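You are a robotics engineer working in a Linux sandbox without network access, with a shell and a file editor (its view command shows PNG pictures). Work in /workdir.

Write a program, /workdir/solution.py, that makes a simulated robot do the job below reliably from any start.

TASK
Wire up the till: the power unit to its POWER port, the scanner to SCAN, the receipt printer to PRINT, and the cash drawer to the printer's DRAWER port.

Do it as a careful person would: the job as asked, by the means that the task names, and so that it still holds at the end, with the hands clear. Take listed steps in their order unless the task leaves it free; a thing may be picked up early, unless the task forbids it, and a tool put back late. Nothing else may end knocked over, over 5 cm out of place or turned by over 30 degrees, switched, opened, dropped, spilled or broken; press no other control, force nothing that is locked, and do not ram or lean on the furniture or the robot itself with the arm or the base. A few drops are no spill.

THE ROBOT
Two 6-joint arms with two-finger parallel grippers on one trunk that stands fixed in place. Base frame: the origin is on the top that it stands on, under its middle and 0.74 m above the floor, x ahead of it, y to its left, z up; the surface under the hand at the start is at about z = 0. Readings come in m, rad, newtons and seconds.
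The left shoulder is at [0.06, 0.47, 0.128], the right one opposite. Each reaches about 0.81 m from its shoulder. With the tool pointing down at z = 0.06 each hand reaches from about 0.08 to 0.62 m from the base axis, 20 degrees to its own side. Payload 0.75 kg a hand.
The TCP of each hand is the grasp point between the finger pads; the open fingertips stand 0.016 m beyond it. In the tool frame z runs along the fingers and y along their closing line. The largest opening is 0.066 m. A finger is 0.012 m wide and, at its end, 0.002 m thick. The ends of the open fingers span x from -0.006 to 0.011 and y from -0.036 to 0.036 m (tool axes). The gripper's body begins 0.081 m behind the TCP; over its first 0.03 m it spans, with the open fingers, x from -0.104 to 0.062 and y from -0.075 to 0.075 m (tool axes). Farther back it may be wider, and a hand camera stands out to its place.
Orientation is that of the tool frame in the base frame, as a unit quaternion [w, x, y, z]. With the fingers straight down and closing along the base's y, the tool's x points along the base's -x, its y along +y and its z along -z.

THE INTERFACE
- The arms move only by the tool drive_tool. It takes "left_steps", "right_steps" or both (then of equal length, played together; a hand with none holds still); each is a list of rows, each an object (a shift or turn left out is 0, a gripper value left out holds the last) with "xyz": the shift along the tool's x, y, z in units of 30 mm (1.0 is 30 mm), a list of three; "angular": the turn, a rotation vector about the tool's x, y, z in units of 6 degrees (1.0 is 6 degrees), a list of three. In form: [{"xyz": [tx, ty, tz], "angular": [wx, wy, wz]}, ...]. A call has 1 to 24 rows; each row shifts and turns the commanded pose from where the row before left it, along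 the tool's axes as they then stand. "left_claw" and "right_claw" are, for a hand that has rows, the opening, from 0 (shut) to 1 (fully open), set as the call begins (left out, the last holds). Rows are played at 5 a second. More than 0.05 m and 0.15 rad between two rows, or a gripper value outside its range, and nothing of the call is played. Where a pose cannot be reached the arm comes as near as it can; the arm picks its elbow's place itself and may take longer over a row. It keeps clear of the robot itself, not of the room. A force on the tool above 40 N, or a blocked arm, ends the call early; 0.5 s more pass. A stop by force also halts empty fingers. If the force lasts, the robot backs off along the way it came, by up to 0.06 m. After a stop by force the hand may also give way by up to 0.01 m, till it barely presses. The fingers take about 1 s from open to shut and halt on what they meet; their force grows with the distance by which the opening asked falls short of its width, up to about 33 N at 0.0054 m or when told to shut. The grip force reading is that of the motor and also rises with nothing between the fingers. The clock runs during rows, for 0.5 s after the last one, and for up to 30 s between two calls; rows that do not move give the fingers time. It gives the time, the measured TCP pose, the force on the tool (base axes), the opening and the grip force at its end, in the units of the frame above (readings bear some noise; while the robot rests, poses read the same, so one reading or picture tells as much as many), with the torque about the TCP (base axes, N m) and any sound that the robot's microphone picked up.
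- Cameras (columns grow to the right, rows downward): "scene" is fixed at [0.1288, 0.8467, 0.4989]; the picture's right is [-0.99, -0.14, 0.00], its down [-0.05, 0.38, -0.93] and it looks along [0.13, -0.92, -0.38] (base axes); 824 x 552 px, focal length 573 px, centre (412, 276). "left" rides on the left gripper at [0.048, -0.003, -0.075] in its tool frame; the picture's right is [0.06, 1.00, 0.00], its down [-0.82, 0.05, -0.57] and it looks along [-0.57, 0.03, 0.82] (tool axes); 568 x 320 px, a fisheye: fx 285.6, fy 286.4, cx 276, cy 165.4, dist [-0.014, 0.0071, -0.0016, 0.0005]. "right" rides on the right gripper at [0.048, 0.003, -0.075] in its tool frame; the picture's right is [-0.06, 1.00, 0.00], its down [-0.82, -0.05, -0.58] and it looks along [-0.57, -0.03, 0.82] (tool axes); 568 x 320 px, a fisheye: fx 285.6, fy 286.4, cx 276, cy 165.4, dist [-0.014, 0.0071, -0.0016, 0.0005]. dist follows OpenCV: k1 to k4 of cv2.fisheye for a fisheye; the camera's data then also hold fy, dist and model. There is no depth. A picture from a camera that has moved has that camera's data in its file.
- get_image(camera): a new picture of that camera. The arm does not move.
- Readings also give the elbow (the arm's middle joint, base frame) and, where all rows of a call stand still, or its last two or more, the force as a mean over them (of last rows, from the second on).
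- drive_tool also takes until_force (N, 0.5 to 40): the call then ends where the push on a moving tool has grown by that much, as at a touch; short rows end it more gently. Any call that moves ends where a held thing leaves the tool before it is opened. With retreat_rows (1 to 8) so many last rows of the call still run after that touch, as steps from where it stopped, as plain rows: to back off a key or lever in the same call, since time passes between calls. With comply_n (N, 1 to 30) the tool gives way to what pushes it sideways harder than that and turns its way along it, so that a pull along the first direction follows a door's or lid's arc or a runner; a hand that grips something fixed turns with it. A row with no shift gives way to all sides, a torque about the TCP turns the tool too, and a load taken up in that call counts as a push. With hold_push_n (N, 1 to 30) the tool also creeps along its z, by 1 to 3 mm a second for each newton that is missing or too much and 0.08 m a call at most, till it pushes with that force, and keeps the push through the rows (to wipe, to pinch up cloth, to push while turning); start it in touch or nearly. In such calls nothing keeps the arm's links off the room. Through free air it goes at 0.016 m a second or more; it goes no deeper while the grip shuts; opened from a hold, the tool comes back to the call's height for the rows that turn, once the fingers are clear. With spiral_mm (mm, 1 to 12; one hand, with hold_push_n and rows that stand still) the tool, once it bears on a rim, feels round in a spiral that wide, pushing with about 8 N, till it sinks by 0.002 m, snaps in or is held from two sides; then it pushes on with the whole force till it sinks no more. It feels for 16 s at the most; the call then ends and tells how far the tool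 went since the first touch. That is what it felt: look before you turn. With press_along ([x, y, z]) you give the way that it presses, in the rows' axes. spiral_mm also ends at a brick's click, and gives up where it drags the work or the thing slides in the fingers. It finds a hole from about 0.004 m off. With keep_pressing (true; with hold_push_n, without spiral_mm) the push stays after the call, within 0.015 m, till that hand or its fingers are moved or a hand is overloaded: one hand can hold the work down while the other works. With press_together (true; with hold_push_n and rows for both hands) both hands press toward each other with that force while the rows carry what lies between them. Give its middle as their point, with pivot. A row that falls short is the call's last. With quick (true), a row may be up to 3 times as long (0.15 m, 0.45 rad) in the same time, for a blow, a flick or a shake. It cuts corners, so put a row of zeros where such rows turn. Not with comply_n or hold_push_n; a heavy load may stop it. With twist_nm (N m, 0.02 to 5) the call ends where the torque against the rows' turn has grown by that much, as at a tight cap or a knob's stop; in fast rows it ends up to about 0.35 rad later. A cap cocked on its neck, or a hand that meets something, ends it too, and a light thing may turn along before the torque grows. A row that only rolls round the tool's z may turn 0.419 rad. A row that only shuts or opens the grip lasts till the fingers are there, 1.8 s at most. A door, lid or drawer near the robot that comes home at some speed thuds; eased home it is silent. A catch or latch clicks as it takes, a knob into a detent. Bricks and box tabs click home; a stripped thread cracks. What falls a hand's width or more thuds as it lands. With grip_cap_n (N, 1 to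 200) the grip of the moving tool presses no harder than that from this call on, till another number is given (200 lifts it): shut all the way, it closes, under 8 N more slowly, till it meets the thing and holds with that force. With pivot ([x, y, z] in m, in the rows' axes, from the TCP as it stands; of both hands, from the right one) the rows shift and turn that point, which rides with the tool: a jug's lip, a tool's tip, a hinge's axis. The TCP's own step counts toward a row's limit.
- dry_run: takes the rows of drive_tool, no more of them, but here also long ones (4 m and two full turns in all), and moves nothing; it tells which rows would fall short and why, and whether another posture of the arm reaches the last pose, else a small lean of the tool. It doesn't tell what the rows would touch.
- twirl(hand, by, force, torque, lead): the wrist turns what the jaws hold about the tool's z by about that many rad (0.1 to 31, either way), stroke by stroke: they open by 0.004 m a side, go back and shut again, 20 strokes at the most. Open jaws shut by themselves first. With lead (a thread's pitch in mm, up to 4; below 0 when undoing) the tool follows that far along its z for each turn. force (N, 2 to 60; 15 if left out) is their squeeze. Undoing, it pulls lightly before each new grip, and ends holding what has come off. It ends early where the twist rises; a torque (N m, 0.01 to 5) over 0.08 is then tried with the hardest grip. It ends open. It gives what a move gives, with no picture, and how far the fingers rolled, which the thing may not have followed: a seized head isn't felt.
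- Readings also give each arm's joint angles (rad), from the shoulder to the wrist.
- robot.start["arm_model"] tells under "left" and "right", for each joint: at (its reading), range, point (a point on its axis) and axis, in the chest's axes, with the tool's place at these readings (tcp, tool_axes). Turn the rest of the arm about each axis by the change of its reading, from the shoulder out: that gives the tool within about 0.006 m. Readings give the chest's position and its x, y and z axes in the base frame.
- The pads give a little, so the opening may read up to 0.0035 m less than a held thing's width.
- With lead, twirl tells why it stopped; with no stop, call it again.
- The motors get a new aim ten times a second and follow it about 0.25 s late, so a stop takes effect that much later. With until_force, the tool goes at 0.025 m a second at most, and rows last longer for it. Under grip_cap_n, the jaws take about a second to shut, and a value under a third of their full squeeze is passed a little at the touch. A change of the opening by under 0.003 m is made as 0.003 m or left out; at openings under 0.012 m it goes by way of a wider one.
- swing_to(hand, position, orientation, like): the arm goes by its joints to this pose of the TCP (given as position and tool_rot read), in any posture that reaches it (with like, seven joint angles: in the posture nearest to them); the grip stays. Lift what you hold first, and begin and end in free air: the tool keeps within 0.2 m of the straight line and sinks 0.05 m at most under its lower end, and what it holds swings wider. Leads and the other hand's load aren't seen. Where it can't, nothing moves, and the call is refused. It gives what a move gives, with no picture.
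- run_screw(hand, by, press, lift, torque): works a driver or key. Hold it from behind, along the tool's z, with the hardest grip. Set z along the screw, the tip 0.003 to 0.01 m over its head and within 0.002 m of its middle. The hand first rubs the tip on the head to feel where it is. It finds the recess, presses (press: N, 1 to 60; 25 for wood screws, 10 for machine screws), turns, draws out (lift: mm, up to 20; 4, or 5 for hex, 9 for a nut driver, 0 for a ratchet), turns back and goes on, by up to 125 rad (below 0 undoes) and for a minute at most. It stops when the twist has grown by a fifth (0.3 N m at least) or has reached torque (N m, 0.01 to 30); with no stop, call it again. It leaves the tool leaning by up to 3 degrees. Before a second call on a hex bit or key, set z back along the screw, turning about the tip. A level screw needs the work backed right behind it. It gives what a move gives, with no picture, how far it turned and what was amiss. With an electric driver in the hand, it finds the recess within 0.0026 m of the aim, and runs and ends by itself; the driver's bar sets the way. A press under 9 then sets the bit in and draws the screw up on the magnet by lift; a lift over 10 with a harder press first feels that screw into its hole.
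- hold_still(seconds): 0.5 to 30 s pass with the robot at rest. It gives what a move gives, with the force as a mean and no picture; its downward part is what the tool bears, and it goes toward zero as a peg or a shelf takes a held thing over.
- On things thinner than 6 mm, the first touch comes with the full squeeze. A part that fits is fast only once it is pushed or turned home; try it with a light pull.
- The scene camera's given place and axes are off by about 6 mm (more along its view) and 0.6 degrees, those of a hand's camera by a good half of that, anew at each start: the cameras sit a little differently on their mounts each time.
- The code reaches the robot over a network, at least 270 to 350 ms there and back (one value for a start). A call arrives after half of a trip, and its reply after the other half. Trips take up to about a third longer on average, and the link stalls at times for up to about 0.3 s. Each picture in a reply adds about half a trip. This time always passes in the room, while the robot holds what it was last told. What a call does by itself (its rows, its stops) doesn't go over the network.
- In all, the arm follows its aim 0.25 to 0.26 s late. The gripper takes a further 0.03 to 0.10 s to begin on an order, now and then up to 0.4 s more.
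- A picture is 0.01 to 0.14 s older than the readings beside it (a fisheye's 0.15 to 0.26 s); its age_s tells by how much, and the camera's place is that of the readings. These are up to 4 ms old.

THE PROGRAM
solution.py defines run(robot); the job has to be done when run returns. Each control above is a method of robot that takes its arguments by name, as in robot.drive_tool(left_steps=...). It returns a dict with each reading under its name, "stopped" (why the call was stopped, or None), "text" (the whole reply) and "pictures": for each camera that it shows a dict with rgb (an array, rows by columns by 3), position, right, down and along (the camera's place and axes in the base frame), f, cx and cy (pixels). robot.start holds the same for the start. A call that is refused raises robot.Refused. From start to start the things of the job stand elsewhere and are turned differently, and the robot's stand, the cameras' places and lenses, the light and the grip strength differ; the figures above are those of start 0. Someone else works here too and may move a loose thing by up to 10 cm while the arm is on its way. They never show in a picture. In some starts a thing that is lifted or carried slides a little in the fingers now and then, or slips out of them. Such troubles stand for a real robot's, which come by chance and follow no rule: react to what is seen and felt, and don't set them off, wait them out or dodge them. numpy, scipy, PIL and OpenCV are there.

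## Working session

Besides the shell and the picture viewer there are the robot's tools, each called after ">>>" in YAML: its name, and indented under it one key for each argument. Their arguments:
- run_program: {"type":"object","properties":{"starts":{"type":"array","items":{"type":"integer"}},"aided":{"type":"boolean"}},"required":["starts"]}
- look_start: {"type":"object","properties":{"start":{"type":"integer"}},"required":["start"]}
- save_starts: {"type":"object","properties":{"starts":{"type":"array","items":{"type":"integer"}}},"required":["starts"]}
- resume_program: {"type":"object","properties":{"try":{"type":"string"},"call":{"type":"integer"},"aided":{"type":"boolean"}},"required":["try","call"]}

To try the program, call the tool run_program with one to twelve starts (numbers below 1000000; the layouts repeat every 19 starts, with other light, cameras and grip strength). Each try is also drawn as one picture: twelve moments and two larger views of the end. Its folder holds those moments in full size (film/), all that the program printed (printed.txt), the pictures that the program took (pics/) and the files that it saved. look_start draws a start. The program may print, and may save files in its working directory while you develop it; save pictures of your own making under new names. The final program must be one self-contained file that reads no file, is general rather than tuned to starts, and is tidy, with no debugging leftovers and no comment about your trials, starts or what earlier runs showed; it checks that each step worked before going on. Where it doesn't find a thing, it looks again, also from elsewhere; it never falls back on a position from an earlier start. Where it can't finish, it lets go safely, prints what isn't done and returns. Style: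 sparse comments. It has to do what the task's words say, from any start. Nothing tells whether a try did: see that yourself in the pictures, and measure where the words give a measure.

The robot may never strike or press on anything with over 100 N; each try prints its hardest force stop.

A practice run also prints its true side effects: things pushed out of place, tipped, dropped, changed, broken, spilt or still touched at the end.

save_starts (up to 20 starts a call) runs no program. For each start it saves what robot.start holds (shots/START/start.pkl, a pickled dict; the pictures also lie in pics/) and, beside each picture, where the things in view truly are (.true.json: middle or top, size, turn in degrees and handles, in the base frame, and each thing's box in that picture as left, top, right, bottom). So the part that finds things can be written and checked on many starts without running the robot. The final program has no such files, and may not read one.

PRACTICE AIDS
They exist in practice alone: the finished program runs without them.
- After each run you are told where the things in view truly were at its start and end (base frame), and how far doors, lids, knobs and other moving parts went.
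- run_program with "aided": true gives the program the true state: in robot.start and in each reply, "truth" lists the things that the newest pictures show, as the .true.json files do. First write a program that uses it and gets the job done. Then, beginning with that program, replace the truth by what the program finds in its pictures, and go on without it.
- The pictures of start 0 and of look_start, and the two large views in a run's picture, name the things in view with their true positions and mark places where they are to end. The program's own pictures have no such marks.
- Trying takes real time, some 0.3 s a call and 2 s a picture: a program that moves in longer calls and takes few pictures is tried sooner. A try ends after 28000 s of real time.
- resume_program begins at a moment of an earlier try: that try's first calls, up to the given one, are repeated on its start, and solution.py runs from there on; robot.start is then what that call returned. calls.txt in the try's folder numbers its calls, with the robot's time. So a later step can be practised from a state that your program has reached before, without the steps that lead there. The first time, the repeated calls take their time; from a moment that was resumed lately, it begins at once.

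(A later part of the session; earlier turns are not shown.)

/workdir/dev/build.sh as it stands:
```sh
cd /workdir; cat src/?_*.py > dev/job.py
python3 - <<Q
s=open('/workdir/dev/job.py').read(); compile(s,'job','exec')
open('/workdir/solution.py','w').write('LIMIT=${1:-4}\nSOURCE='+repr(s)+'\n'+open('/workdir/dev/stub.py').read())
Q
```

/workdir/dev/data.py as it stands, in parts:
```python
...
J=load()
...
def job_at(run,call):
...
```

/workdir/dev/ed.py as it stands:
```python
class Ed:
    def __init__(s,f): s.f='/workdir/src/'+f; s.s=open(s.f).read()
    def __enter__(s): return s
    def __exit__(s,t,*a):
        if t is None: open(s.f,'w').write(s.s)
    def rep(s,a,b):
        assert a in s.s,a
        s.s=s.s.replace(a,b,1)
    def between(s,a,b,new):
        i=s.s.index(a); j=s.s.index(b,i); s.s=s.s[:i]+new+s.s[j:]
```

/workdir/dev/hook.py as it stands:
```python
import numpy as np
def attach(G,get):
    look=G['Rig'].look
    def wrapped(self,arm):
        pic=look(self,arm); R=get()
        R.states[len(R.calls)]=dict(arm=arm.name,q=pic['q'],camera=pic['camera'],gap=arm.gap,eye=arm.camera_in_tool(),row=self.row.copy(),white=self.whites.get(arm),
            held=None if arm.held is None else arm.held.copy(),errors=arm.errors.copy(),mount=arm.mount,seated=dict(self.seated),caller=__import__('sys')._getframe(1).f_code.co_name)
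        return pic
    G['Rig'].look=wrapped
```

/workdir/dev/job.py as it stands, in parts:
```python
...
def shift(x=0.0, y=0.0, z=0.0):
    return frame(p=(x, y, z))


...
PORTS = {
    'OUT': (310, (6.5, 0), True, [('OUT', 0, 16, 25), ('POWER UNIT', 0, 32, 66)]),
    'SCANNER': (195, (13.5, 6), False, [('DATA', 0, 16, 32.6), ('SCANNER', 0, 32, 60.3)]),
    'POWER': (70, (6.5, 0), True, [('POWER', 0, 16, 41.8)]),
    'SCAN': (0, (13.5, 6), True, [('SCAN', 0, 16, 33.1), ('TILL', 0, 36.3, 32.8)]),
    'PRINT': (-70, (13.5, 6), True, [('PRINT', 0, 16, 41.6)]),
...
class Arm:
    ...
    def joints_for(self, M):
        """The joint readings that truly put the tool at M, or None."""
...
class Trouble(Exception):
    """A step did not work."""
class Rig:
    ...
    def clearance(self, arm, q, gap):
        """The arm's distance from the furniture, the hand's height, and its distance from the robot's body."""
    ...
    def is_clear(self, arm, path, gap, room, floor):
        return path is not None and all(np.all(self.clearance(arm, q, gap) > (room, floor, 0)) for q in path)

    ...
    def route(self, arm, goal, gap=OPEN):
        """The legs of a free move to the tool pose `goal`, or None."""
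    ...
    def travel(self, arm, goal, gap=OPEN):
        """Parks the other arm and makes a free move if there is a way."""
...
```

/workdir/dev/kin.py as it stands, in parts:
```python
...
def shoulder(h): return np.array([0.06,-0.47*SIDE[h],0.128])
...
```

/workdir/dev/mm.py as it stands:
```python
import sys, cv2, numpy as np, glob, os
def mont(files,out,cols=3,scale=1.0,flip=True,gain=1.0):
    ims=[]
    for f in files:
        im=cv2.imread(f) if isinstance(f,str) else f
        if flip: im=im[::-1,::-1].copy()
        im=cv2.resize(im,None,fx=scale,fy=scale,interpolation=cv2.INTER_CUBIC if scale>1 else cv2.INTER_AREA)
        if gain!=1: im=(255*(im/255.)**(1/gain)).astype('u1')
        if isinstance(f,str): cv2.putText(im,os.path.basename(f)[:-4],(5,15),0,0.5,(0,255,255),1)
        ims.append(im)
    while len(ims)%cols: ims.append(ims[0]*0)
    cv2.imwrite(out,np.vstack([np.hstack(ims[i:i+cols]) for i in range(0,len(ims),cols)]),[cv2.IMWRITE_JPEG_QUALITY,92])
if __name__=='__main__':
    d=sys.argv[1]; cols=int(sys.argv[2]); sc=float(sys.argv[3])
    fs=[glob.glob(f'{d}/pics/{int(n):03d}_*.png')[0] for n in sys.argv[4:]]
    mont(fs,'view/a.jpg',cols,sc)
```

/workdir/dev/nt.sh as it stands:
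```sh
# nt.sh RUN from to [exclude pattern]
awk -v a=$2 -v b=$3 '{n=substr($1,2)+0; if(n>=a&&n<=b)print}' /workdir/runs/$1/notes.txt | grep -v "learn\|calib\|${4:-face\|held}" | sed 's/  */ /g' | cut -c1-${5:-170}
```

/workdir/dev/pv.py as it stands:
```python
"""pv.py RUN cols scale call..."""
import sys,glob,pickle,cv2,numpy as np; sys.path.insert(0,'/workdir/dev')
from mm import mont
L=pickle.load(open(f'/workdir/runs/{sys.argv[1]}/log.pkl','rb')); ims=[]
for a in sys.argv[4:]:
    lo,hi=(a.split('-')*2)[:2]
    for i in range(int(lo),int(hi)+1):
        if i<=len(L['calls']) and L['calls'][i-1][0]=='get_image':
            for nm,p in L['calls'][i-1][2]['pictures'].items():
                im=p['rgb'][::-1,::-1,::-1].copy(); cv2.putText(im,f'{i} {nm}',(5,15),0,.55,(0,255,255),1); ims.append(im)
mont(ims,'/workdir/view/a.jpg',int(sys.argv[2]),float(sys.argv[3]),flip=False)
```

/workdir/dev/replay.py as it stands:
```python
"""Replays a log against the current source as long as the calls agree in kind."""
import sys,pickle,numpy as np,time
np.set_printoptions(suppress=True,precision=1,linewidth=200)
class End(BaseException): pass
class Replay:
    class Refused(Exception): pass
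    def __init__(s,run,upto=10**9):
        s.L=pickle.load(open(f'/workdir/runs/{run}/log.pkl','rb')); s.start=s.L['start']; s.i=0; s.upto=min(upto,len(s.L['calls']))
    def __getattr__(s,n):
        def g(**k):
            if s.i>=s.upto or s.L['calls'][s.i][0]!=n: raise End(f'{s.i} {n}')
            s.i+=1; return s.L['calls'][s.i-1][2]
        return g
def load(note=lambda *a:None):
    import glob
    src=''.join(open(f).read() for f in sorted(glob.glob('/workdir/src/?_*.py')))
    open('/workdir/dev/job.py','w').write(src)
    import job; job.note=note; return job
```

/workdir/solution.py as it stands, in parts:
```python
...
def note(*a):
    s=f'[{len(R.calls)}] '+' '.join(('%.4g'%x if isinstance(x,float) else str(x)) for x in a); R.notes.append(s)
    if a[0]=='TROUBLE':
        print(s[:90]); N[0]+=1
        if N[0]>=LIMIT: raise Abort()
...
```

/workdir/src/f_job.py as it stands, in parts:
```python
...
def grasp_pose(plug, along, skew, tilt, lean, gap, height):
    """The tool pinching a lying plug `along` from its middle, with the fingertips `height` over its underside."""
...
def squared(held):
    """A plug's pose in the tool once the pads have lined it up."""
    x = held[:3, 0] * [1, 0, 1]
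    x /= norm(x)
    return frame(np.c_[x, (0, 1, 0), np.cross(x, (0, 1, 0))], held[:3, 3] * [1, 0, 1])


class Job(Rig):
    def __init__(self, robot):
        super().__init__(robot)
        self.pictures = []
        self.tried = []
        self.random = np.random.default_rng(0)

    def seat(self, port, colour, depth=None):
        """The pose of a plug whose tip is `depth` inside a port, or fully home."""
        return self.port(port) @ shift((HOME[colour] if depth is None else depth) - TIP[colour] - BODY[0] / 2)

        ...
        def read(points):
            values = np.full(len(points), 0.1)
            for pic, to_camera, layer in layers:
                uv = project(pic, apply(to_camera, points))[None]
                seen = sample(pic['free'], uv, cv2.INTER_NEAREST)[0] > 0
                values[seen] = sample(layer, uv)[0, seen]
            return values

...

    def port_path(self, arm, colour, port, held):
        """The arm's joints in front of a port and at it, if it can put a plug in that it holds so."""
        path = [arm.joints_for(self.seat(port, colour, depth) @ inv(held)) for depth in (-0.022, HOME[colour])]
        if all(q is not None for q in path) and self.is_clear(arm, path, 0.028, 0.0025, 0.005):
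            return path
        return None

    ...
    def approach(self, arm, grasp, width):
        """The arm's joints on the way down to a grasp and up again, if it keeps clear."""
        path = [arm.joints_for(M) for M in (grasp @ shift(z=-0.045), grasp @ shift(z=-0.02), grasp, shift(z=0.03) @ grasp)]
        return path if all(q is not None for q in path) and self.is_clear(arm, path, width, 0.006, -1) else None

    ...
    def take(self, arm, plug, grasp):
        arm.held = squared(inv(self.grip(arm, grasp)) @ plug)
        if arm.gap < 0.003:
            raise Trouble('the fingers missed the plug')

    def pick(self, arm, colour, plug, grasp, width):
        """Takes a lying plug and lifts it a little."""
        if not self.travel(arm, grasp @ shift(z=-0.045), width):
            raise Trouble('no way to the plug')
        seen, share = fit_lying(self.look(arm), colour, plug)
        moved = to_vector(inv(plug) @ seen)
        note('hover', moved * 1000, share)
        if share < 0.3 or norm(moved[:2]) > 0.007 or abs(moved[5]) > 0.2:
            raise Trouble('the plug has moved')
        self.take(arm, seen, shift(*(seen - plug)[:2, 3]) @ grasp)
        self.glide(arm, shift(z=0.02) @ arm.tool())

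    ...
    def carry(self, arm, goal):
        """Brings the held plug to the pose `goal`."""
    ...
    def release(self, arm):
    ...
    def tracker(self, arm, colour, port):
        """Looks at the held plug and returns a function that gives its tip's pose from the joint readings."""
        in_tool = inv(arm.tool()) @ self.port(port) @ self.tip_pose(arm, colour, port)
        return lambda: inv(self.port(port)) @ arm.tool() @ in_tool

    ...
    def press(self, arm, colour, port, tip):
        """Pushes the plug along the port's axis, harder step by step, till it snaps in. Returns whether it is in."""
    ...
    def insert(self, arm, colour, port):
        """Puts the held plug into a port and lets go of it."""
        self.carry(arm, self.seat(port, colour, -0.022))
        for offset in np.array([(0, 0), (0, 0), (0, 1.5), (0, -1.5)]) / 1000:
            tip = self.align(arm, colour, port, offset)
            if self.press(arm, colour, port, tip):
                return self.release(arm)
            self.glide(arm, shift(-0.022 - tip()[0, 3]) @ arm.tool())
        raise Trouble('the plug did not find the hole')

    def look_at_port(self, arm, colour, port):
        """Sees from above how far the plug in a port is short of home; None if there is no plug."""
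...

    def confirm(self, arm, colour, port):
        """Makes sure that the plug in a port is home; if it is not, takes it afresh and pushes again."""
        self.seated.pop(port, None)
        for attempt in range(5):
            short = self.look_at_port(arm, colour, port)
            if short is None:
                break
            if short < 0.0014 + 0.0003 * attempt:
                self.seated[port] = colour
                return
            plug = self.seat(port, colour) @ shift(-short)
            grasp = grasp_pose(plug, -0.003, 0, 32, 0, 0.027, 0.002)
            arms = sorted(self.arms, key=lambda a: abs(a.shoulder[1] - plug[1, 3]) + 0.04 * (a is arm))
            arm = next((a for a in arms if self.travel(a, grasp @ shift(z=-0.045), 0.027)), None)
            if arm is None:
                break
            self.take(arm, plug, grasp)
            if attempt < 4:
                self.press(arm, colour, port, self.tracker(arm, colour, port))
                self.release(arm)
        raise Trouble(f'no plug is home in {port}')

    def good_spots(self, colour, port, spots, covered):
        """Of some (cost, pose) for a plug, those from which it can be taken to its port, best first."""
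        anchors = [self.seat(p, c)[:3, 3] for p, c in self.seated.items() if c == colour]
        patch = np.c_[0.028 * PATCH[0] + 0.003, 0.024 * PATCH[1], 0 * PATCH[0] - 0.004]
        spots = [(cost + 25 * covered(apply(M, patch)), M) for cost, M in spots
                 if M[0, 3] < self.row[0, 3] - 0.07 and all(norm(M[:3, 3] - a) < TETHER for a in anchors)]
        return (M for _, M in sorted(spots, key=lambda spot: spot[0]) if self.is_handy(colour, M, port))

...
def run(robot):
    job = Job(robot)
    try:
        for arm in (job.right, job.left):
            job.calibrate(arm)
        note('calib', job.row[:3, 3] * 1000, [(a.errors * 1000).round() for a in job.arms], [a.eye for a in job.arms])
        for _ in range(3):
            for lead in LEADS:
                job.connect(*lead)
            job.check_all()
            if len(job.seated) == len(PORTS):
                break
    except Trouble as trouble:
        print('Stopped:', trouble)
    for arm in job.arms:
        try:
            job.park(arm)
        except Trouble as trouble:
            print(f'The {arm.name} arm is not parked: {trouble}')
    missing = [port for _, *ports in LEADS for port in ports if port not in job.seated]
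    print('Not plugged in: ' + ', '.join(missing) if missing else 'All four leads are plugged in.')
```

```bash
cd /workdir/dev; python3 - <<'Q'
from ed import Ed
with Ed('f_job.py') as e:
    e.rep("""    def port_path(self, arm, colour, port, held):""","""    def port_path(self, arm, colour, port, held, room=0.005):""")
    e.rep("self.is_clear(arm, path, 0.028, 0.0025, 0.005)","self.is_clear(arm, path, 0.028, room, 0.005)")
    e.rep("""        self.tried = []
        self.random""","""        self.tried = []
        self.home = set()
        self.random""")
    e.rep("""        if share < 0.3 or norm(moved[:2]) > 0.007 or abs(moved[5]) > 0.2:
            raise""","""        if share < 0.3 or norm(moved[:2]) > 0.007 or abs(moved[5]) > 0.2:
            self.tried.append(grasp)
            raise""")
    e.rep("""        self.carry(arm, self.seat(port, colour, -0.022))
        for offset""","""        if self.port_path(arm, colour, port, arm.held, 0.004) is None:
            raise Trouble('the plug cannot be put in the way it is held')
        self.carry(arm, self.seat(port, colour, -0.022))
        for offset""")
    e.between("    def confirm(self, arm, colour, port):","    def good_spots(",'''    def regrip(self, plug):
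        """Takes a plug that sticks in a port. Returns the arm that holds it, or None."""
        for arm in sorted(self.arms, key=lambda a: abs(a.shoulder[1] - plug[1, 3])):
            for tilt, along in itertools.product((32, 26, 40), (-0.003, 0.001)):
                grasp = grasp_pose(plug, along, 0, tilt, 0, 0.027, 0.002)
                if self.approach(arm, grasp, 0.027) and self.travel(arm, grasp @ shift(z=-0.045), 0.027):
                    self.take(arm, plug, grasp)
                    return arm
        return None

    def confirm(self, arm, colour, port):
        """Makes sure that the plug in a port is home; if it is not, takes it afresh and pushes again."""
        self.home.discard(port)
        self.seated.pop(port, None)
        for attempt in range(5):
            short = self.look_at_port(arm, colour, port)
            if short is None:
                break
            if short < 0.0022:
                self.home.add(port)
            else:
                arm = self.regrip(self.seat(port, colour) @ shift(-short))
            if port in self.home or arm is None:
                self.seated[port] = colour
                return
            if attempt < 4:
                self.press(arm, colour, port, self.tracker(arm, colour, port))
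                self.release(arm)
        raise Trouble(f'no plug is home in {port}')

''')
    e.rep("if len(job.seated) == len(PORTS):","if len(job.home) == len(PORTS):")
    e.rep("for port in ports if port not in job.seated]\n    print","for port in ports if port not in job.home]\n    print")
Q
sh build.sh 8; python3 - <<'Q'
import sys; sys.path.insert(0,'/workdir/dev')
from data import *
np.set_printoptions(suppress=True,precision=1,linewidth=200)
job,L=job_at('027_start79',397)
for row in (0.281,0.331,0.381):
  job.row[0,3]=row
  for c,*ports in J.LEADS:
    for port in ports:
        job.seated={p:'red' for p in J.PORTS if p!=port}
        plug=job.seat(port,c)@J.shift(-0.004)
        out=[]
        for a in job.arms:
            s=''
            for tilt in (32,26,40):
              for along in (-0.003,0.001):
                g=J.grasp_pose(plug,along,0,tilt,0,0.027,0.002)
                q=a.joints_for(g@J.shift(z=-0.045))
                s+='Y' if job.approach(a,g,0.027) else '.' if q is None else 'c'
            out.append(s)
        print(row,port.ljust(8),out)
Q
```

```text
0.281 OUT      ['YYYYcc', '......']
0.281 POWER    ['YYYYYY', '......']
0.281 SCANNER  ['YYccYY', '......']
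0.281 SCAN     ['YYYYYY', 'YYYYYY']
0.281 PRINTER  ['YYYYYY', 'YYYYYY']
0.281 PRINT    ['YYYYYY', 'YYYYYY']
0.281 LOCK     ['......', 'cccccc']
0.281 DRAWER   ['......', 'YYYYYY']
0.331 OUT      ['YYYYYY', '......']
0.331 POWER    ['YYYYYY', '......']
0.331 SCANNER  ['YYccYY', '......']
0.331 SCAN     ['YYYYYY', 'YYYYYY']
0.331 PRINTER  ['cc..YY', 'YYYYYY']
0.331 PRINT    ['YYYYYY', 'YYYYYY']
0.331 LOCK     ['......', 'YYYYYY']
0.331 DRAWER   ['......', 'YYYYYY']
0.381 OUT      ['YYYYYY', '......']
0.381 POWER    ['YYYYYY', '......']
0.381 SCANNER  ['YYccYY', '......']
0.381 SCAN     ['YYYYYY', 'YYccYY']
0.381 PRINTER  ['....cc', 'YYYYYY']
0.381 PRINT    ['YYYYYY', 'YYYYYY']
0.381 LOCK     ['......', 'YYYYYY']
0.381 DRAWER   ['......', 'YYYYYY']
```

```bash
cd /workdir/dev; python3 - <<'Q'
import sys; sys.path.insert(0,'/workdir/dev')
from data import *
np.set_printoptions(suppress=True,precision=1,linewidth=200)
job,L=job_at('027_start79',397); a=job.right
job.seated.pop('LOCK',None)
plug=job.seat('LOCK','yellow')@J.shift(-0.004)
for tilt in (20,22,24,26,32):
    g=J.grasp_pose(plug,-0.003,0,tilt,0,0.027,0.002)
    for M in (g@J.shift(z=-0.045),g@J.shift(z=-0.02),g,J.shift(z=0.03)@g):
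        q=a.joints_for(M); print(tilt,None if q is None else job.clearance(a,q,0.027)*1000, end=' | ')
    print()
Q
sh nt.sh 027_start79 376 398 'face\|held' 200 >/dev/null; grep -c . /workdir/runs/027_start79/calls.txt; python3 - <<'Q'
import pickle
L=pickle.load(open('/workdir/runs/027_start79/log.pkl','rb'))
for i in range(392,401):
    c=L['calls'][i-1]; print(i,c[0],c[2].get('text','')[-300:] if c[0]=='dry_run' else c[2].get('right_position'))
Q
```

```text
20 [ 0.1 69.2 76.8] | 20 [16.  45.7 79.1] | 20 [ 7.6 26.9 83.6] | 20 [10.5 56.9 86.3] | 
22 [-3.1 68.7 72.5] | 22 [15.8 45.5 75.7] | 22 [ 9.6 27.  80.9] | 22 [11.2 57.  83.3] | 
24 [-5.8 68.2 68.3] | 24 [13.9 45.4 72.4] | 24 [11.3 27.1 78.3] | 24 [10.6 57.1 80.3] | 
26 [-8.  67.6 64.2] | 26 [12.4 45.1 69.2] | 26 [11.6 27.2 75.7] | 26 [ 8.8 57.2 77.5] | 
32 [-10.6  65.6  52.8] | 32 [11.3 44.4 60.5] | 32 [11.6 27.4 68.7] | 32 [ 5.7 57.4 69.5] | 
474
392 drive_tool [0.2688, -0.2954, 0.0474]
393 drive_tool [0.2691, -0.2955, 0.0474]
394 drive_tool [0.2703, -0.2944, 0.0481]
395 drive_tool [0.2707, -0.2997, 0.0826]
396 drive_tool [0.253, -0.3034, 0.0844]
397 get_image None
398 drive_tool [0.3004, -0.4598, 0.2149]
399 drive_tool [0.1915, -0.2485, 0.2161]
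400 get_image None
```

```bash
cd /workdir/dev; python3 - <<'Q'
from ed import Ed
with Ed('f_job.py') as e:
    e.between("    def regrip(self, plug):","    def confirm(",'''    def regrip(self, colour, port, plug):
        """Takes a plug that sticks in a port. Returns the arm that holds it, or None."""
        arms = sorted(self.arms, key=lambda arm: abs(arm.shoulder[1] - plug[1, 3]))
        for distance, arm, tilt in itertools.product((0.045, 0.028), arms, (32, 24, 40)):
            grasp = grasp_pose(plug, -0.003, 0, tilt, 0, 0.027, 0.002)
            if self.port_path(arm, colour, port, squared(inv(grasp) @ plug)) and self.travel(arm, grasp @ shift(z=-distance), 0.027):
                self.take(arm, plug, grasp)
                return arm
        return None

''')
    e.rep("self.regrip(self.seat(port, colour) @ shift(-short))","self.regrip(colour, port, self.seat(port, colour) @ shift(-short))")
Q
cat > final.py <<'Q'
"""Builds the self-contained program from src, without the notes."""
import ast,glob,sys
src=''.join(open(f).read() for f in sorted(glob.glob('/workdir/src/?_*.py')))
lines=src.split('\n'); drop=set()
for n in ast.walk(ast.parse(src)):
    if isinstance(n,ast.Expr) and isinstance(n.value,ast.Call) and getattr(n.value.func,'id','')=='note':
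        a=n.value.args
        if a and getattr(a[0],'value','')=='TROUBLE':
            lines[n.lineno-1]=' '*n.col_offset+"print(f'Setback: {trouble}')"
        else: drop|=set(range(n.lineno-1,n.end_lineno))
out='\n'.join(l for i,l in enumerate(lines) if i not in drop).rstrip('\n')+'\n'
compile(out,'solution','exec'); assert 'note(' not in out
open(sys.argv[1] if len(sys.argv)>1 else '/workdir/solution.py','w').write(out)
print(len(out.split('\n')),'lines; longest',max(map(len,out.split('\n'))))
Q
sh build.sh 8; python3 final.py /workdir/dev/clean.py; python3 - <<'Q'
import sys; sys.path.insert(0,'/workdir/dev')
from data import *
job,L=job_at('027_start79',397); a=job.right
job.seated.pop('LOCK',None)
plug=job.seat('LOCK','yellow')@J.shift(-0.004)
for tilt in (32,24,40):
    g=J.grasp_pose(plug,-0.003,0,tilt,0,0.027,0.002)
    print(tilt,bool(job.port_path(a,'yellow','LOCK',J.squared(J.inv(g)@plug))),[job.route(a,g@J.shift(z=-d),0.027) is not None for d in (0.045,0.028)])
Q
```

```text
1436 lines; longest 142
32 True [False, False]
24 True [False, True]
40 True [False, True]
```

>>> run_program:
  starts: [73,74,75,76,77,78,80,81,82,83,98]

```text
start 73: the program ran to its end; ended at 596 s after 344 calls; force stops 0; side effects: none; picture: runs/028_start73/film.png
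truly, at the start (base frame, m): red lead middle [0.315, 0.228, 0.003]; red plug middle [0.278, 0.449, 0.008], turned 10.0 degrees; red plug middle [0.353, 0.007, 0.008], turned -170.0 degrees; yellow lead middle [0.271, -0.097, 0.003]; yellow plug middle [0.286, 0.128, 0.008], turned -4.0 degrees; yellow plug middle [0.256, -0.323, 0.008], turned 176.0 degrees; blue lead middle [0.256, 0.001, 0.003]; blue plug middle [0.276, 0.224, 0.008], turned -5.0 degrees; blue plug middle [0.238, -0.222, 0.008], turned 175.0 degrees; black lead middle [0.152, -0.057, 0.003]; black plug middle [0.136, 0.166, 0.008], turned 4.0 degrees; black plug middle [0.167, -0.281, 0.008], turned -176.0 degrees
truly, at the end (base frame, m): red lead middle [0.263, 0.257, 0.014]; red plug middle [0.366, 0.385, 0.032], turned -89.0 degrees; red plug middle [0.367, 0.145, 0.032], turned -90.0 degrees; yellow lead middle [0.251, -0.243, 0.015]; yellow plug middle [0.369, -0.168, 0.032], turned -90.0 degrees; yellow plug middle [0.369, -0.3, 0.032], turned -90.0 degrees; blue lead middle [0.257, 0.162, 0.018]; blue plug middle [0.367, 0.27, 0.032], turned -89.0 degrees; blue plug middle [0.367, 0.075, 0.033], turned -90.0 degrees; black lead middle [0.251, -0.053, 0.015]; black plug middle [0.367, 0.005, 0.032], turned -90.0 degrees; black plug middle [0.367, -0.102, 0.032], turned -90.0 degrees; front fence middle [0.338, 0.594, 0.029], turned 0.0 degrees; fittings block middle [0.338, 0.642, 0.01], turned -90.0 degrees
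All four leads are plugged in.
cpu 35 real 1329

start 74: the program ran to its end; ended at 588 s after 343 calls; force stops 0; side effects: none; picture: runs/028_start74/film.png
truly, at the start (base frame, m): red lead middle [0.32, 0.128, 0.003]; red plug middle [0.31, 0.352, 0.008], turned 3.0 degrees; red plug middle [0.33, -0.096, 0.008], turned -177.0 degrees; yellow lead middle [0.311, -0.261, 0.003]; yellow plug middle [0.264, -0.04, 0.008], turned 12.0 degrees; yellow plug middle [0.357, -0.482, 0.008], turned -168.0 degrees; blue lead middle [0.194, 0.093, 0.003]; blue plug middle [0.166, 0.315, 0.008], turned 7.0 degrees; blue plug middle [0.223, -0.129, 0.008], turned -173.0 degrees; black lead middle [0.191, -0.075, 0.003]; black plug middle [0.163, 0.147, 0.008], turned 7.0 degrees; black plug middle [0.22, -0.297, 0.008], turned -173.0 degrees
truly, at the end (base frame, m): red lead middle [0.263, 0.26, 0.014]; red plug middle [0.367, 0.385, 0.032], turned -90.0 degrees; red plug middle [0.367, 0.145, 0.032], turned -90.0 degrees; yellow lead middle [0.251, -0.233, 0.015]; yellow plug middle [0.369, -0.168, 0.032], turned -91.0 degrees; yellow plug middle [0.369, -0.3, 0.033], turned -90.0 degrees; blue lead middle [0.255, 0.171, 0.015]; blue plug middle [0.367, 0.27, 0.032], turned -90.0 degrees; blue plug middle [0.367, 0.075, 0.032], turned -90.0 degrees; black lead middle [0.268, -0.087, 0.016]; black plug middle [0.366, 0.005, 0.032], turned -89.0 degrees; black plug middle [0.367, -0.102, 0.032], turned -90.0 degrees
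All four leads are plugged in.
cpu 33 real 1304

start 75: the program ran to its end; ended at 620 s after 355 calls; force stops 0; side effects: none; picture: runs/028_start75/film.png
truly, at the start (base frame, m): red lead middle [0.306, 0.09, 0.004]; red plug middle [0.287, 0.311, 0.008], turned -6.0 degrees; red plug middle [0.354, -0.129, 0.008], turned -176.0 degrees; yellow lead middle [0.361, -0.259, 0.003]; yellow plug middle [0.358, -0.033, 0.008], turned 1.0 degrees; yellow plug middle [0.364, -0.485, 0.008], turned -179.0 degrees; blue lead middle [0.324, 0.097, 0.003]; blue plug middle [0.347, 0.317, 0.008], turned 0.0 degrees; blue plug middle [0.31, -0.124, 0.008], turned -171.0 degrees; black lead middle [0.321, -0.13, 0.004]; black plug middle [0.346, 0.093, 0.008], turned -6.0 degrees; black plug middle [0.295, -0.353, 0.008], turned 172.0 degrees
truly, at the end (base frame, m): red lead middle [0.263, 0.257, 0.014]; red plug middle [0.367, 0.385, 0.032], turned -90.0 degrees; red plug middle [0.367, 0.145, 0.032], turned -90.0 degrees; yellow lead middle [0.253, -0.225, 0.014]; yellow plug middle [0.369, -0.168, 0.033], turned -91.0 degrees; yellow plug middle [0.369, -0.3, 0.032], turned -90.0 degrees; blue lead middle [0.275, 0.132, 0.015]; blue plug middle [0.367, 0.27, 0.032], turned -89.0 degrees; blue plug middle [0.367, 0.075, 0.032], turned -89.0 degrees; black lead middle [0.273, -0.06, 0.015]; black plug middle [0.367, 0.006, 0.032], turned -91.0 degrees; black plug middle [0.367, -0.102, 0.032], turned -89.0 degrees; front fence middle [0.338, 0.594, 0.029], turned 0.0 degrees; lane divider middle [0.368, 0.642, 0.038], turned -90.0 degrees; fittings block middle [0.338, 0.642, 0.01], turned -90.0 degrees; lane divider middle [0.368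, 0.69, 0.038], turned -90.0 degrees
All four leads are plugged in.
cpu 36 real 1522

start 76: the program ran to its end; ended at 582 s after 342 calls; force stops 0; side effects: none; picture: runs/028_start76/film.png
truly, at the start (base frame, m): red lead middle [0.338, 0.09, 0.003]; red plug middle [0.338, 0.315, 0.008], turned 0.0 degrees; red plug middle [0.332, -0.134, 0.008], turned 176.0 degrees; yellow lead middle [0.334, -0.257, 0.003]; yellow plug middle [0.35, -0.033, 0.008], turned 3.0 degrees; yellow plug middle [0.308, -0.481, 0.008], turned 175.0 degrees; blue lead middle [0.259, -0.041, 0.003]; blue plug middle [0.225, 0.18, 0.008], turned 9.0 degrees; blue plug middle [0.295, -0.262, 0.008], turned -171.0 degrees; black lead middle [0.178, -0.15, 0.003]; black plug middle [0.15, 0.072, 0.008], turned 7.0 degrees; black plug middle [0.205, -0.372, 0.008], turned -173.0 degrees
truly, at the end (base frame, m): red lead middle [0.263, 0.26, 0.014]; red plug middle [0.367, 0.385, 0.032], turned -90.0 degrees; red plug middle [0.367, 0.145, 0.032], turned -90.0 degrees; yellow lead middle [0.251, -0.234, 0.015]; yellow plug middle [0.369, -0.168, 0.033], turned -90.0 degrees; yellow plug middle [0.369, -0.3, 0.032], turned -90.0 degrees; blue lead middle [0.255, 0.17, 0.015]; blue plug middle [0.367, 0.27, 0.032], turned -90.0 degrees; blue plug middle [0.367, 0.075, 0.032], turned -90.0 degrees; black lead middle [0.265, -0.086, 0.016]; black plug middle [0.367, 0.005, 0.032], turned -90.0 degrees; black plug middle [0.367, -0.103, 0.032], turned -89.0 degrees
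All four leads are plugged in.
cpu 34 real 1255

start 77: the program ran to its end; ended at 725 s after 400 calls; force stops 0; side effects: none; picture: runs/028_start77/film.png
truly, at the start (base frame, m): red lead middle [0.331, 0.063, 0.003]; red plug middle [0.344, 0.287, 0.008], turned -3.0 degrees; red plug middle [0.318, -0.161, 0.008], turned 177.0 degrees; yellow lead middle [0.322, -0.25, 0.003]; yellow plug middle [0.339, -0.025, 0.008], turned -4.0 degrees; yellow plug middle [0.304, -0.475, 0.008], turned 176.0 degrees; blue lead middle [0.202, 0.151, 0.003]; blue plug middle [0.259, 0.368, 0.008], turned -15.0 degrees; blue plug middle [0.145, -0.066, 0.008], turned 165.0 degrees; black lead middle [0.204, -0.109, 0.003]; black plug middle [0.171, 0.113, 0.008], turned 10.0 degrees; black plug middle [0.236, -0.331, 0.008], turned -172.0 degrees
truly, at the end (base frame, m): red lead middle [0.264, 0.259, 0.013]; red plug middle [0.367, 0.385, 0.032], turned -90.0 degrees; red plug middle [0.367, 0.145, 0.032], turned -90.0 degrees; yellow lead middle [0.253, -0.223, 0.014]; yellow plug middle [0.369, -0.168, 0.033], turned -90.0 degrees; yellow plug middle [0.368, -0.3, 0.032], turned -90.0 degrees; blue lead middle [0.279, 0.128, 0.016]; blue plug middle [0.367, 0.269, 0.032], turned -88.0 degrees; blue plug middle [0.367, 0.075, 0.032], turned -89.0 degrees; black lead middle [0.292, -0.057, 0.019]; black plug middle [0.367, 0.004, 0.032], turned -87.0 degrees; black plug middle [0.367, -0.102, 0.032], turned -89.0 degrees; front fence middle [0.338, 0.594, 0.029], turned 0.0 degrees; lane divider middle [0.368, 0.642, 0.038], turned -90.0 degrees; fittings block middle [0.338, 0.642, 0.01], turned -90.0 degrees; lane divider middle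 [0.368, 0.69, 0.038], turned -90.0 degrees
[227] TROUBLE the fingers do not hold the plug alone and squarely
All four leads are plugged in.
cpu 40 real 1608

start 78: the program ran to its end; ended at 693 s after 398 calls; force stops 0; side effects: none; picture: runs/028_start78/film.png
truly, at the start (base frame, m): red lead middle [0.335, 0.221, 0.003]; red plug middle [0.347, 0.445, 0.008], turned -3.0 degrees; red plug middle [0.324, -0.002, 0.008], turned 177.0 degrees; yellow lead middle [0.252, -0.061, 0.003]; yellow plug middle [0.276, 0.164, 0.008], turned -4.0 degrees; yellow plug middle [0.23, -0.286, 0.008], turned 175.0 degrees; blue lead middle [0.221, 0.105, 0.003]; blue plug middle [0.215, 0.328, 0.008], turned 2.0 degrees; blue plug middle [0.226, -0.119, 0.008], turned -180.0 degrees; black lead middle [0.3, -0.129, 0.004]; black plug middle [0.229, 0.081, 0.009], turned 30.0 degrees; black plug middle [0.341, -0.348, 0.008], turned -169.0 degrees
truly, at the end (base frame, m): red lead middle [0.266, 0.277, 0.013]; red plug middle [0.367, 0.385, 0.032], turned -91.0 degrees; red plug middle [0.367, 0.145, 0.032], turned -90.0 degrees; yellow lead middle [0.25, -0.234, 0.015]; yellow plug middle [0.369, -0.168, 0.033], turned -90.0 degrees; yellow plug middle [0.369, -0.3, 0.032], turned -90.0 degrees; blue lead middle [0.255, 0.17, 0.014]; blue plug middle [0.367, 0.27, 0.032], turned -90.0 degrees; blue plug middle [0.367, 0.076, 0.032], turned -91.0 degrees; black lead middle [0.251, -0.054, 0.014]; black plug middle [0.367, 0.005, 0.032], turned -90.0 degrees; black plug middle [0.367, -0.102, 0.032], turned -89.0 degrees; front fence middle [0.338, 0.594, 0.029], turned 0.0 degrees; fittings block middle [0.338, 0.642, 0.01], turned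 -90.0 degrees
[287] TROUBLE the fingers do not hold the plug alone and squarely
[303] TROUBLE the fingers do not hold the plug alone and squarely
[322] TROUBLE the fingers do not hold the plug alone and squarely
All four leads are plugged in.
cpu 43 real 1536

start 80: the program ran to its end; ended at 858 s after 436 calls; force stops 0; side effects: none; picture: runs/028_start80/film.png
truly, at the start (base frame, m): red lead middle [0.335, 0.177, 0.003]; red plug middle [0.333, 0.402, 0.008], turned 0.0 degrees; red plug middle [0.336, -0.047, 0.008], turned -180.0 degrees; yellow lead middle [0.259, -0.18, 0.003]; yellow plug middle [0.271, 0.045, 0.008], turned -3.0 degrees; yellow plug middle [0.246, -0.406, 0.008], turned 177.0 degrees; blue lead middle [0.305, -0.038, 0.003]; blue plug middle [0.272, 0.183, 0.008], turned 9.0 degrees; blue plug middle [0.339, -0.26, 0.008], turned -171.0 degrees; black lead middle [0.119, -0.025, 0.003]; black plug middle [0.161, 0.195, 0.008], turned -11.0 degrees; black plug middle [0.076, -0.245, 0.008], turned 169.0 degrees; front fence middle [0.338, 0.544, 0.029], turned 0.0 degrees; lane divider middle [0.368, 0.592, 0.038], turned -90.0 degrees; price ticket middle [0.263, 0.61, 0.03], turned -90.0 degrees; lane divider middle [0.368, 0.64, 0.038], turned -90.0 degrees
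truly, at the end (base frame, m): red lead middle [0.267, 0.205, 0.015]; red plug middle [0.367, 0.335, 0.032], turned -90.0 degrees; red plug middle [0.366, 0.095, 0.032], turned -91.0 degrees; yellow lead middle [0.259, -0.18, 0.003]; yellow plug middle [0.267, 0.046, 0.008], turned 2.0 degrees; yellow plug middle [0.246, -0.406, 0.008], turned 177.0 degrees; blue lead middle [0.255, 0.12, 0.015]; blue plug middle [0.367, 0.22, 0.032], turned -90.0 degrees; blue plug middle [0.367, 0.025, 0.033], turned -90.0 degrees; black lead middle [0.249, -0.099, 0.013]; black plug middle [0.361, -0.042, 0.031], turned -98.0 degrees; black plug middle [0.367, -0.152, 0.032], turned -89.0 degrees; front fence middle [0.338, 0.544, 0.029], turned 0.0 degrees; price ticket middle [0.213, 0.61, 0.03], turned -90.0 degrees; price ticket middle [0.263, 0.61, 0.03], turned -90.0 degrees; lane divider middle [0.368, 0.592, 0.038], turned -90.0 degrees
[266] TROUBLE no plug is home in PRINT
[296] TROUBLE the plug is not where it was seen
[316] TROUBLE the plug is not where it was seen
[340] TROUBLE the plug is not where it was seen
[360] TROUBLE the plug is not where it was seen
[388] TROUBLE the plug is not where it was seen
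[416] TROUBLE the plug is not where it was seen
[436] TROUBLE the plug is not where it was seen
aborted
cpu 96 real 1626

start 81: the program ran to its end; ended at 586 s after 342 calls; force stops 0; side effects: none; picture: runs/028_start81/film.png
truly, at the start (base frame, m): red lead middle [0.3, 0.099, 0.003]; red plug middle [0.276, 0.322, 0.008], turned 6.0 degrees; red plug middle [0.324, -0.124, 0.008], turned -174.0 degrees; yellow lead middle [0.178, -0.158, 0.004]; yellow plug middle [0.128, 0.062, 0.008], turned 9.0 degrees; yellow plug middle [0.237, -0.376, 0.008], turned -166.0 degrees; blue lead middle [0.228, 0.016, 0.003]; blue plug middle [0.248, 0.239, 0.008], turned -5.0 degrees; blue plug middle [0.21, -0.207, 0.008], turned 175.0 degrees; black lead middle [0.18, -0.043, 0.003]; black plug middle [0.191, 0.178, 0.008], turned 2.0 degrees; black plug middle [0.169, -0.261, 0.008], turned -168.0 degrees
truly, at the end (base frame, m): red lead middle [0.263, 0.262, 0.015]; red plug middle [0.367, 0.385, 0.032], turned -90.0 degrees; red plug middle [0.367, 0.145, 0.032], turned -90.0 degrees; yellow lead middle [0.251, -0.234, 0.015]; yellow plug middle [0.369, -0.168, 0.032], turned -90.0 degrees; yellow plug middle [0.369, -0.3, 0.032], turned -90.0 degrees; blue lead middle [0.255, 0.168, 0.014]; blue plug middle [0.367, 0.27, 0.032], turned -90.0 degrees; blue plug middle [0.367, 0.075, 0.033], turned -90.0 degrees; black lead middle [0.266, -0.087, 0.016]; black plug middle [0.367, 0.005, 0.032], turned -89.0 degrees; black plug middle [0.367, -0.102, 0.032], turned -90.0 degrees
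All four leads are plugged in.
cpu 31 real 1358

start 82: the program ran to its end; ended at 848 s after 473 calls; force stops 0; side effects: none; picture: runs/028_start82/film.png
truly, at the start (base frame, m): red lead middle [0.275, 0.183, 0.003]; red plug middle [0.217, 0.399, 0.008], turned 15.0 degrees; red plug middle [0.332, -0.034, 0.008], turned -165.0 degrees; yellow lead middle [0.227, -0.199, 0.003]; yellow plug middle [0.249, 0.026, 0.008], turned -6.0 degrees; yellow plug middle [0.202, -0.423, 0.008], turned 174.0 degrees; blue lead middle [0.229, 0.01, 0.003]; blue plug middle [0.254, 0.233, 0.008], turned -5.0 degrees; blue plug middle [0.19, -0.211, 0.008], turned 165.0 degrees; black lead middle [0.128, -0.009, 0.003]; black plug middle [0.147, 0.214, 0.008], turned -5.0 degrees; black plug middle [0.109, -0.232, 0.008], turned 175.0 degrees
truly, at the end (base frame, m): red lead middle [0.263, 0.261, 0.015]; red plug middle [0.367, 0.385, 0.032], turned -90.0 degrees; red plug middle [0.367, 0.145, 0.032], turned -90.0 degrees; yellow lead middle [0.251, -0.234, 0.015]; yellow plug middle [0.369, -0.168, 0.032], turned -90.0 degrees; yellow plug middle [0.369, -0.3, 0.032], turned -90.0 degrees; blue lead middle [0.255, 0.168, 0.014]; blue plug middle [0.367, 0.269, 0.032], turned -88.0 degrees; blue plug middle [0.367, 0.075, 0.032], turned -90.0 degrees; black lead middle [0.265, -0.086, 0.016]; black plug middle [0.367, 0.005, 0.032], turned -90.0 degrees; black plug middle [0.367, -0.103, 0.032], turned -89.0 degrees; fittings block middle [0.338, 0.642, 0.01], turned -90.0 degrees
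[323] TROUBLE the fingers do not hold the plug alone and squarely
[339] TROUBLE the fingers do not hold the plug alone and squarely
[356] TROUBLE the fingers do not hold the plug alone and squarely
[372] TROUBLE the fingers do not hold the plug alone and squarely
[406] TROUBLE the plug cannot be put in the way it is held
[415] TROUBLE no plug is home in DRAWER
All four leads are plugged in.
cpu 61 real 1752

start 83: the program ran to its end; ended at 710 s after 405 calls; force stops 0; side effects: none; picture: runs/028_start83/film.png
truly, at the start (base frame, m): red lead middle [0.302, 0.125, 0.003]; red plug middle [0.305, 0.349, 0.008], turned -1.0 degrees; red plug middle [0.308, -0.098, 0.008], turned -174.0 degrees; yellow lead middle [0.294, -0.231, 0.003]; yellow plug middle [0.273, -0.006, 0.008], turned 3.0 degrees; yellow plug middle [0.316, -0.456, 0.008], turned -175.0 degrees; blue lead middle [0.245, 0.056, 0.003]; blue plug middle [0.245, 0.28, 0.008], turned 0.0 degrees; blue plug middle [0.246, -0.168, 0.008], turned -180.0 degrees; black lead middle [0.196, -0.119, 0.003]; black plug middle [0.19, 0.105, 0.008], turned 2.0 degrees; black plug middle [0.202, -0.343, 0.008], turned -178.0 degrees
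truly, at the end (base frame, m): red lead middle [0.263, 0.261, 0.014]; red plug middle [0.367, 0.385, 0.032], turned -90.0 degrees; red plug middle [0.367, 0.145, 0.032], turned -90.0 degrees; yellow lead middle [0.251, -0.234, 0.015]; yellow plug middle [0.369, -0.168, 0.033], turned -90.0 degrees; yellow plug middle [0.369, -0.3, 0.032], turned -90.0 degrees; blue lead middle [0.255, 0.171, 0.015]; blue plug middle [0.367, 0.27, 0.032], turned -90.0 degrees; blue plug middle [0.367, 0.075, 0.032], turned -90.0 degrees; black lead middle [0.266, -0.087, 0.016]; black plug middle [0.367, 0.005, 0.032], turned -90.0 degrees; black plug middle [0.367, -0.102, 0.032], turned -89.0 degrees; fittings block middle [0.338, 0.642, 0.01], turned -90.0 degrees
[306] TROUBLE the fingers do not hold the plug alone and squarely
[341] TROUBLE the plug cannot be put in the way it is held
[350] TROUBLE no plug is home in DRAWER
All four leads are plugged in.
cpu 44 real 1529

start 98: the program ran to its end; ended at 694 s after 456 calls; force stops 1, the hardest at 40 N; side effects: wj black lead b is still touched; picture: runs/028_start98/film.png
truly, at the start (base frame, m): red lead middle [0.236, 0.061, 0.003]; red plug middle [0.255, 0.284, 0.008], turned -5.0 degrees; red plug middle [0.216, -0.163, 0.008], turned 175.0 degrees; yellow lead middle [0.154, -0.087, 0.003]; yellow plug middle [0.163, 0.139, 0.008], turned -2.0 degrees; yellow plug middle [0.145, -0.312, 0.008], turned 178.0 degrees; blue lead middle [0.111, 0.109, 0.003]; blue plug middle [0.153, 0.329, 0.008], turned -12.0 degrees; blue plug middle [0.082, -0.112, 0.008], turned 174.0 degrees; black lead middle [0.043, -0.118, 0.003]; black plug middle [0.075, 0.104, 0.008], turned -8.0 degrees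; black plug middle [0.012, -0.34, 0.008], turned 172.0 degrees
truly, at the end (base frame, m): red lead middle [0.164, 0.261, 0.014]; red plug middle [0.267, 0.385, 0.032], turned -89.0 degrees; red plug middle [0.267, 0.145, 0.032], turned -90.0 degrees; yellow lead middle [0.154, -0.087, 0.003]; yellow plug middle [0.163, 0.139, 0.008], turned -2.0 degrees; yellow plug middle [0.145, -0.312, 0.008], turned 178.0 degrees; blue lead middle [0.155, 0.168, 0.015]; blue plug middle [0.267, 0.27, 0.032], turned -90.0 degrees; blue plug middle [0.267, 0.075, 0.032], turned -89.0 degrees; black lead middle [0.108, -0.125, 0.013]; black plug middle [0.267, 0.004, 0.032], turned -88.0 degrees; black plug middle [0.01, -0.321, 0.028], turned 161.0 degrees; front fence middle [0.238, 0.594, 0.029], turned 0.0 degrees; lane divider middle [0.268, 0.642, 0.038], turned -90.0 degrees; fittings block middle [0.238, 0.642, 0.01], turned -90.0 degrees; lane divider middle [0.268, 0.69, 0.038], turned -90.0 degrees
[54] TROUBLE the fingers do not hold the plug alone and squarely
[155] TROUBLE the fingers do not hold the plug alone and squarely
[213] TROUBLE no plug is home in SCANNER
[264] TROUBLE the plug has moved
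[271] TROUBLE the plug has moved
[282] TROUBLE the plug has moved
[426] TROUBLE the fingers do not hold the plug alone and squarely
[456] TROUBLE the fingers do not hold the plug alone and squarely
aborted
cpu 53 real 1452
```

```bash
cd /workdir; rm -rf runs/028*/pics runs/017* runs/023*; cd dev; sh nt.sh 028_start80 215 300 'face' 200; python3 pv.py 028_start80 3 1 240-275
```

```text
[215] press 11 [ 6.9 1. -0.4] [-14. -2.3 0.4] False
[216] press 16 [10.7 1. -0. ] [-14.3 0.8 -3.5] True
[221] home PRINTER [-0.5 0.1 -0.4 -1.8 10.6 -7.2] 68 1
[225] options [(4.7, 'l', [0.156, 0.197], 95, 'PRINT'), (4.8, 'r', [0.156, 0.197], 95, 'PRINT')]
[228] grasp black PRINT left [159.2 197.2 5.1] 94.62 0 [94.6 32. 0. ]
[231] hover [ 1.1 -0.1 1. -7.6 -19.7 -2.6] 0.9846
[234] descent [-1.5 0.4 0.5] [ 0.3 -3.5 -1.2]
[235] gap 0.016
[237] held False 0.016 wide [-1.3 -0.2 0.6 -6.6 23.1 5.3] 36 1 near [-0.9 -0.2 0.3 -1.8 7.1 0.8] 36 0
[237] hold 36 0.0004246 0.016
[242] held False 0.016 wide [ -0.4 -0. 1.5 -3.8 -187. 1.4] 33 0.8919 near [-0.1 -0.1 0.1 -1.3 0.9 0.2] 22 0
[242] slid [ -0.4 -0. 1.5 -3.8 -187. 1.4] 33
[242] tip [ -22.9 1.5 2.3 15.4 -194.3 0.1]
[244] held False 0.016 wide [ 0.4 -0.1 0.1 -5.4 -224.9 0. ] 27 0.75 near [-0.1 -0. 0.1 0.3 1.8 0.2] 22 0
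[244] tip [-14. -0.4 -0.8 5.5 0.3 -3.6]
[246] held False 0.016 wide [ -0.1 0. -1.2 0.2 204.9 2.1] 34 0.9714 near [ 0. 0. -0.1 0.6 1.6 0.2] 22 0
[246] slid [ -0.1 0. -1.2 0.2 204.9 2.1] 34
[246] tip [ -5.9 -0.6 -6. 4.7 208. 4.1]
[247] tip [ -1.2 -0.3 -3.1 -0.3 212.7 0.6]
[248] tip [ -1. 0.3 -0.2 -1.7 212.8 -1.8]
[249] press 0 [ 2.4 -0.5 -0.5] [-6. 10.5 -1.4] False
[250] press 6 [ 4.6 -0.6 -0.3] [-5.5 -5.2 5.8] False
[251] press 11 [ 4.7 -0.4 -0.1] [-16.4 5.1 2.4] False
[252] press 14.83 [ 4.7 -0.2 -0. ] [-20.4 5.2 3.3] False
[253] press 14.83 [ 5.5 0.1 -0.6] [-16.7 -3.1 4.4] False
[254] press 14.83 [ 6. -0.2 -0.8] [-16.3 -3.3 5.7] False
[255] press 14.83 [ 7.3 -0.3 -0.8] [-15.8 -6.1 7.6] False
[256] press 14.83 [ 8.2 -0.8 -0.4] [-15.3 -5.8 4.9] False
[257] press 14.83 [ 9.5 -0.5 -0.9] [-14.9 -6.6 6.5] False
[258] stop 19.07 [ 9.6 -0.6 -1.3] False
[262] home PRINT [-7.7 1.5 0. -0. 0.2 7.1] 13 0.1912
[264] home PRINT [-4.9 1.4 -0.1 -0.8 2.5 2.9] 23 0.3651
[266] home PRINT [-7.1 1.6 -0.2 -0.9 14.7 1.1] 21 0.3621
[266] TROUBLE no plug is home in PRINT
[293] options [(7.9, 'l', [0.366, -0.055], -16, 'PRINT'), (7.1, 'r', [0.366, -0.055], -16, 'PRINT')]
[296] TROUBLE the plug is not where it was seen
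```

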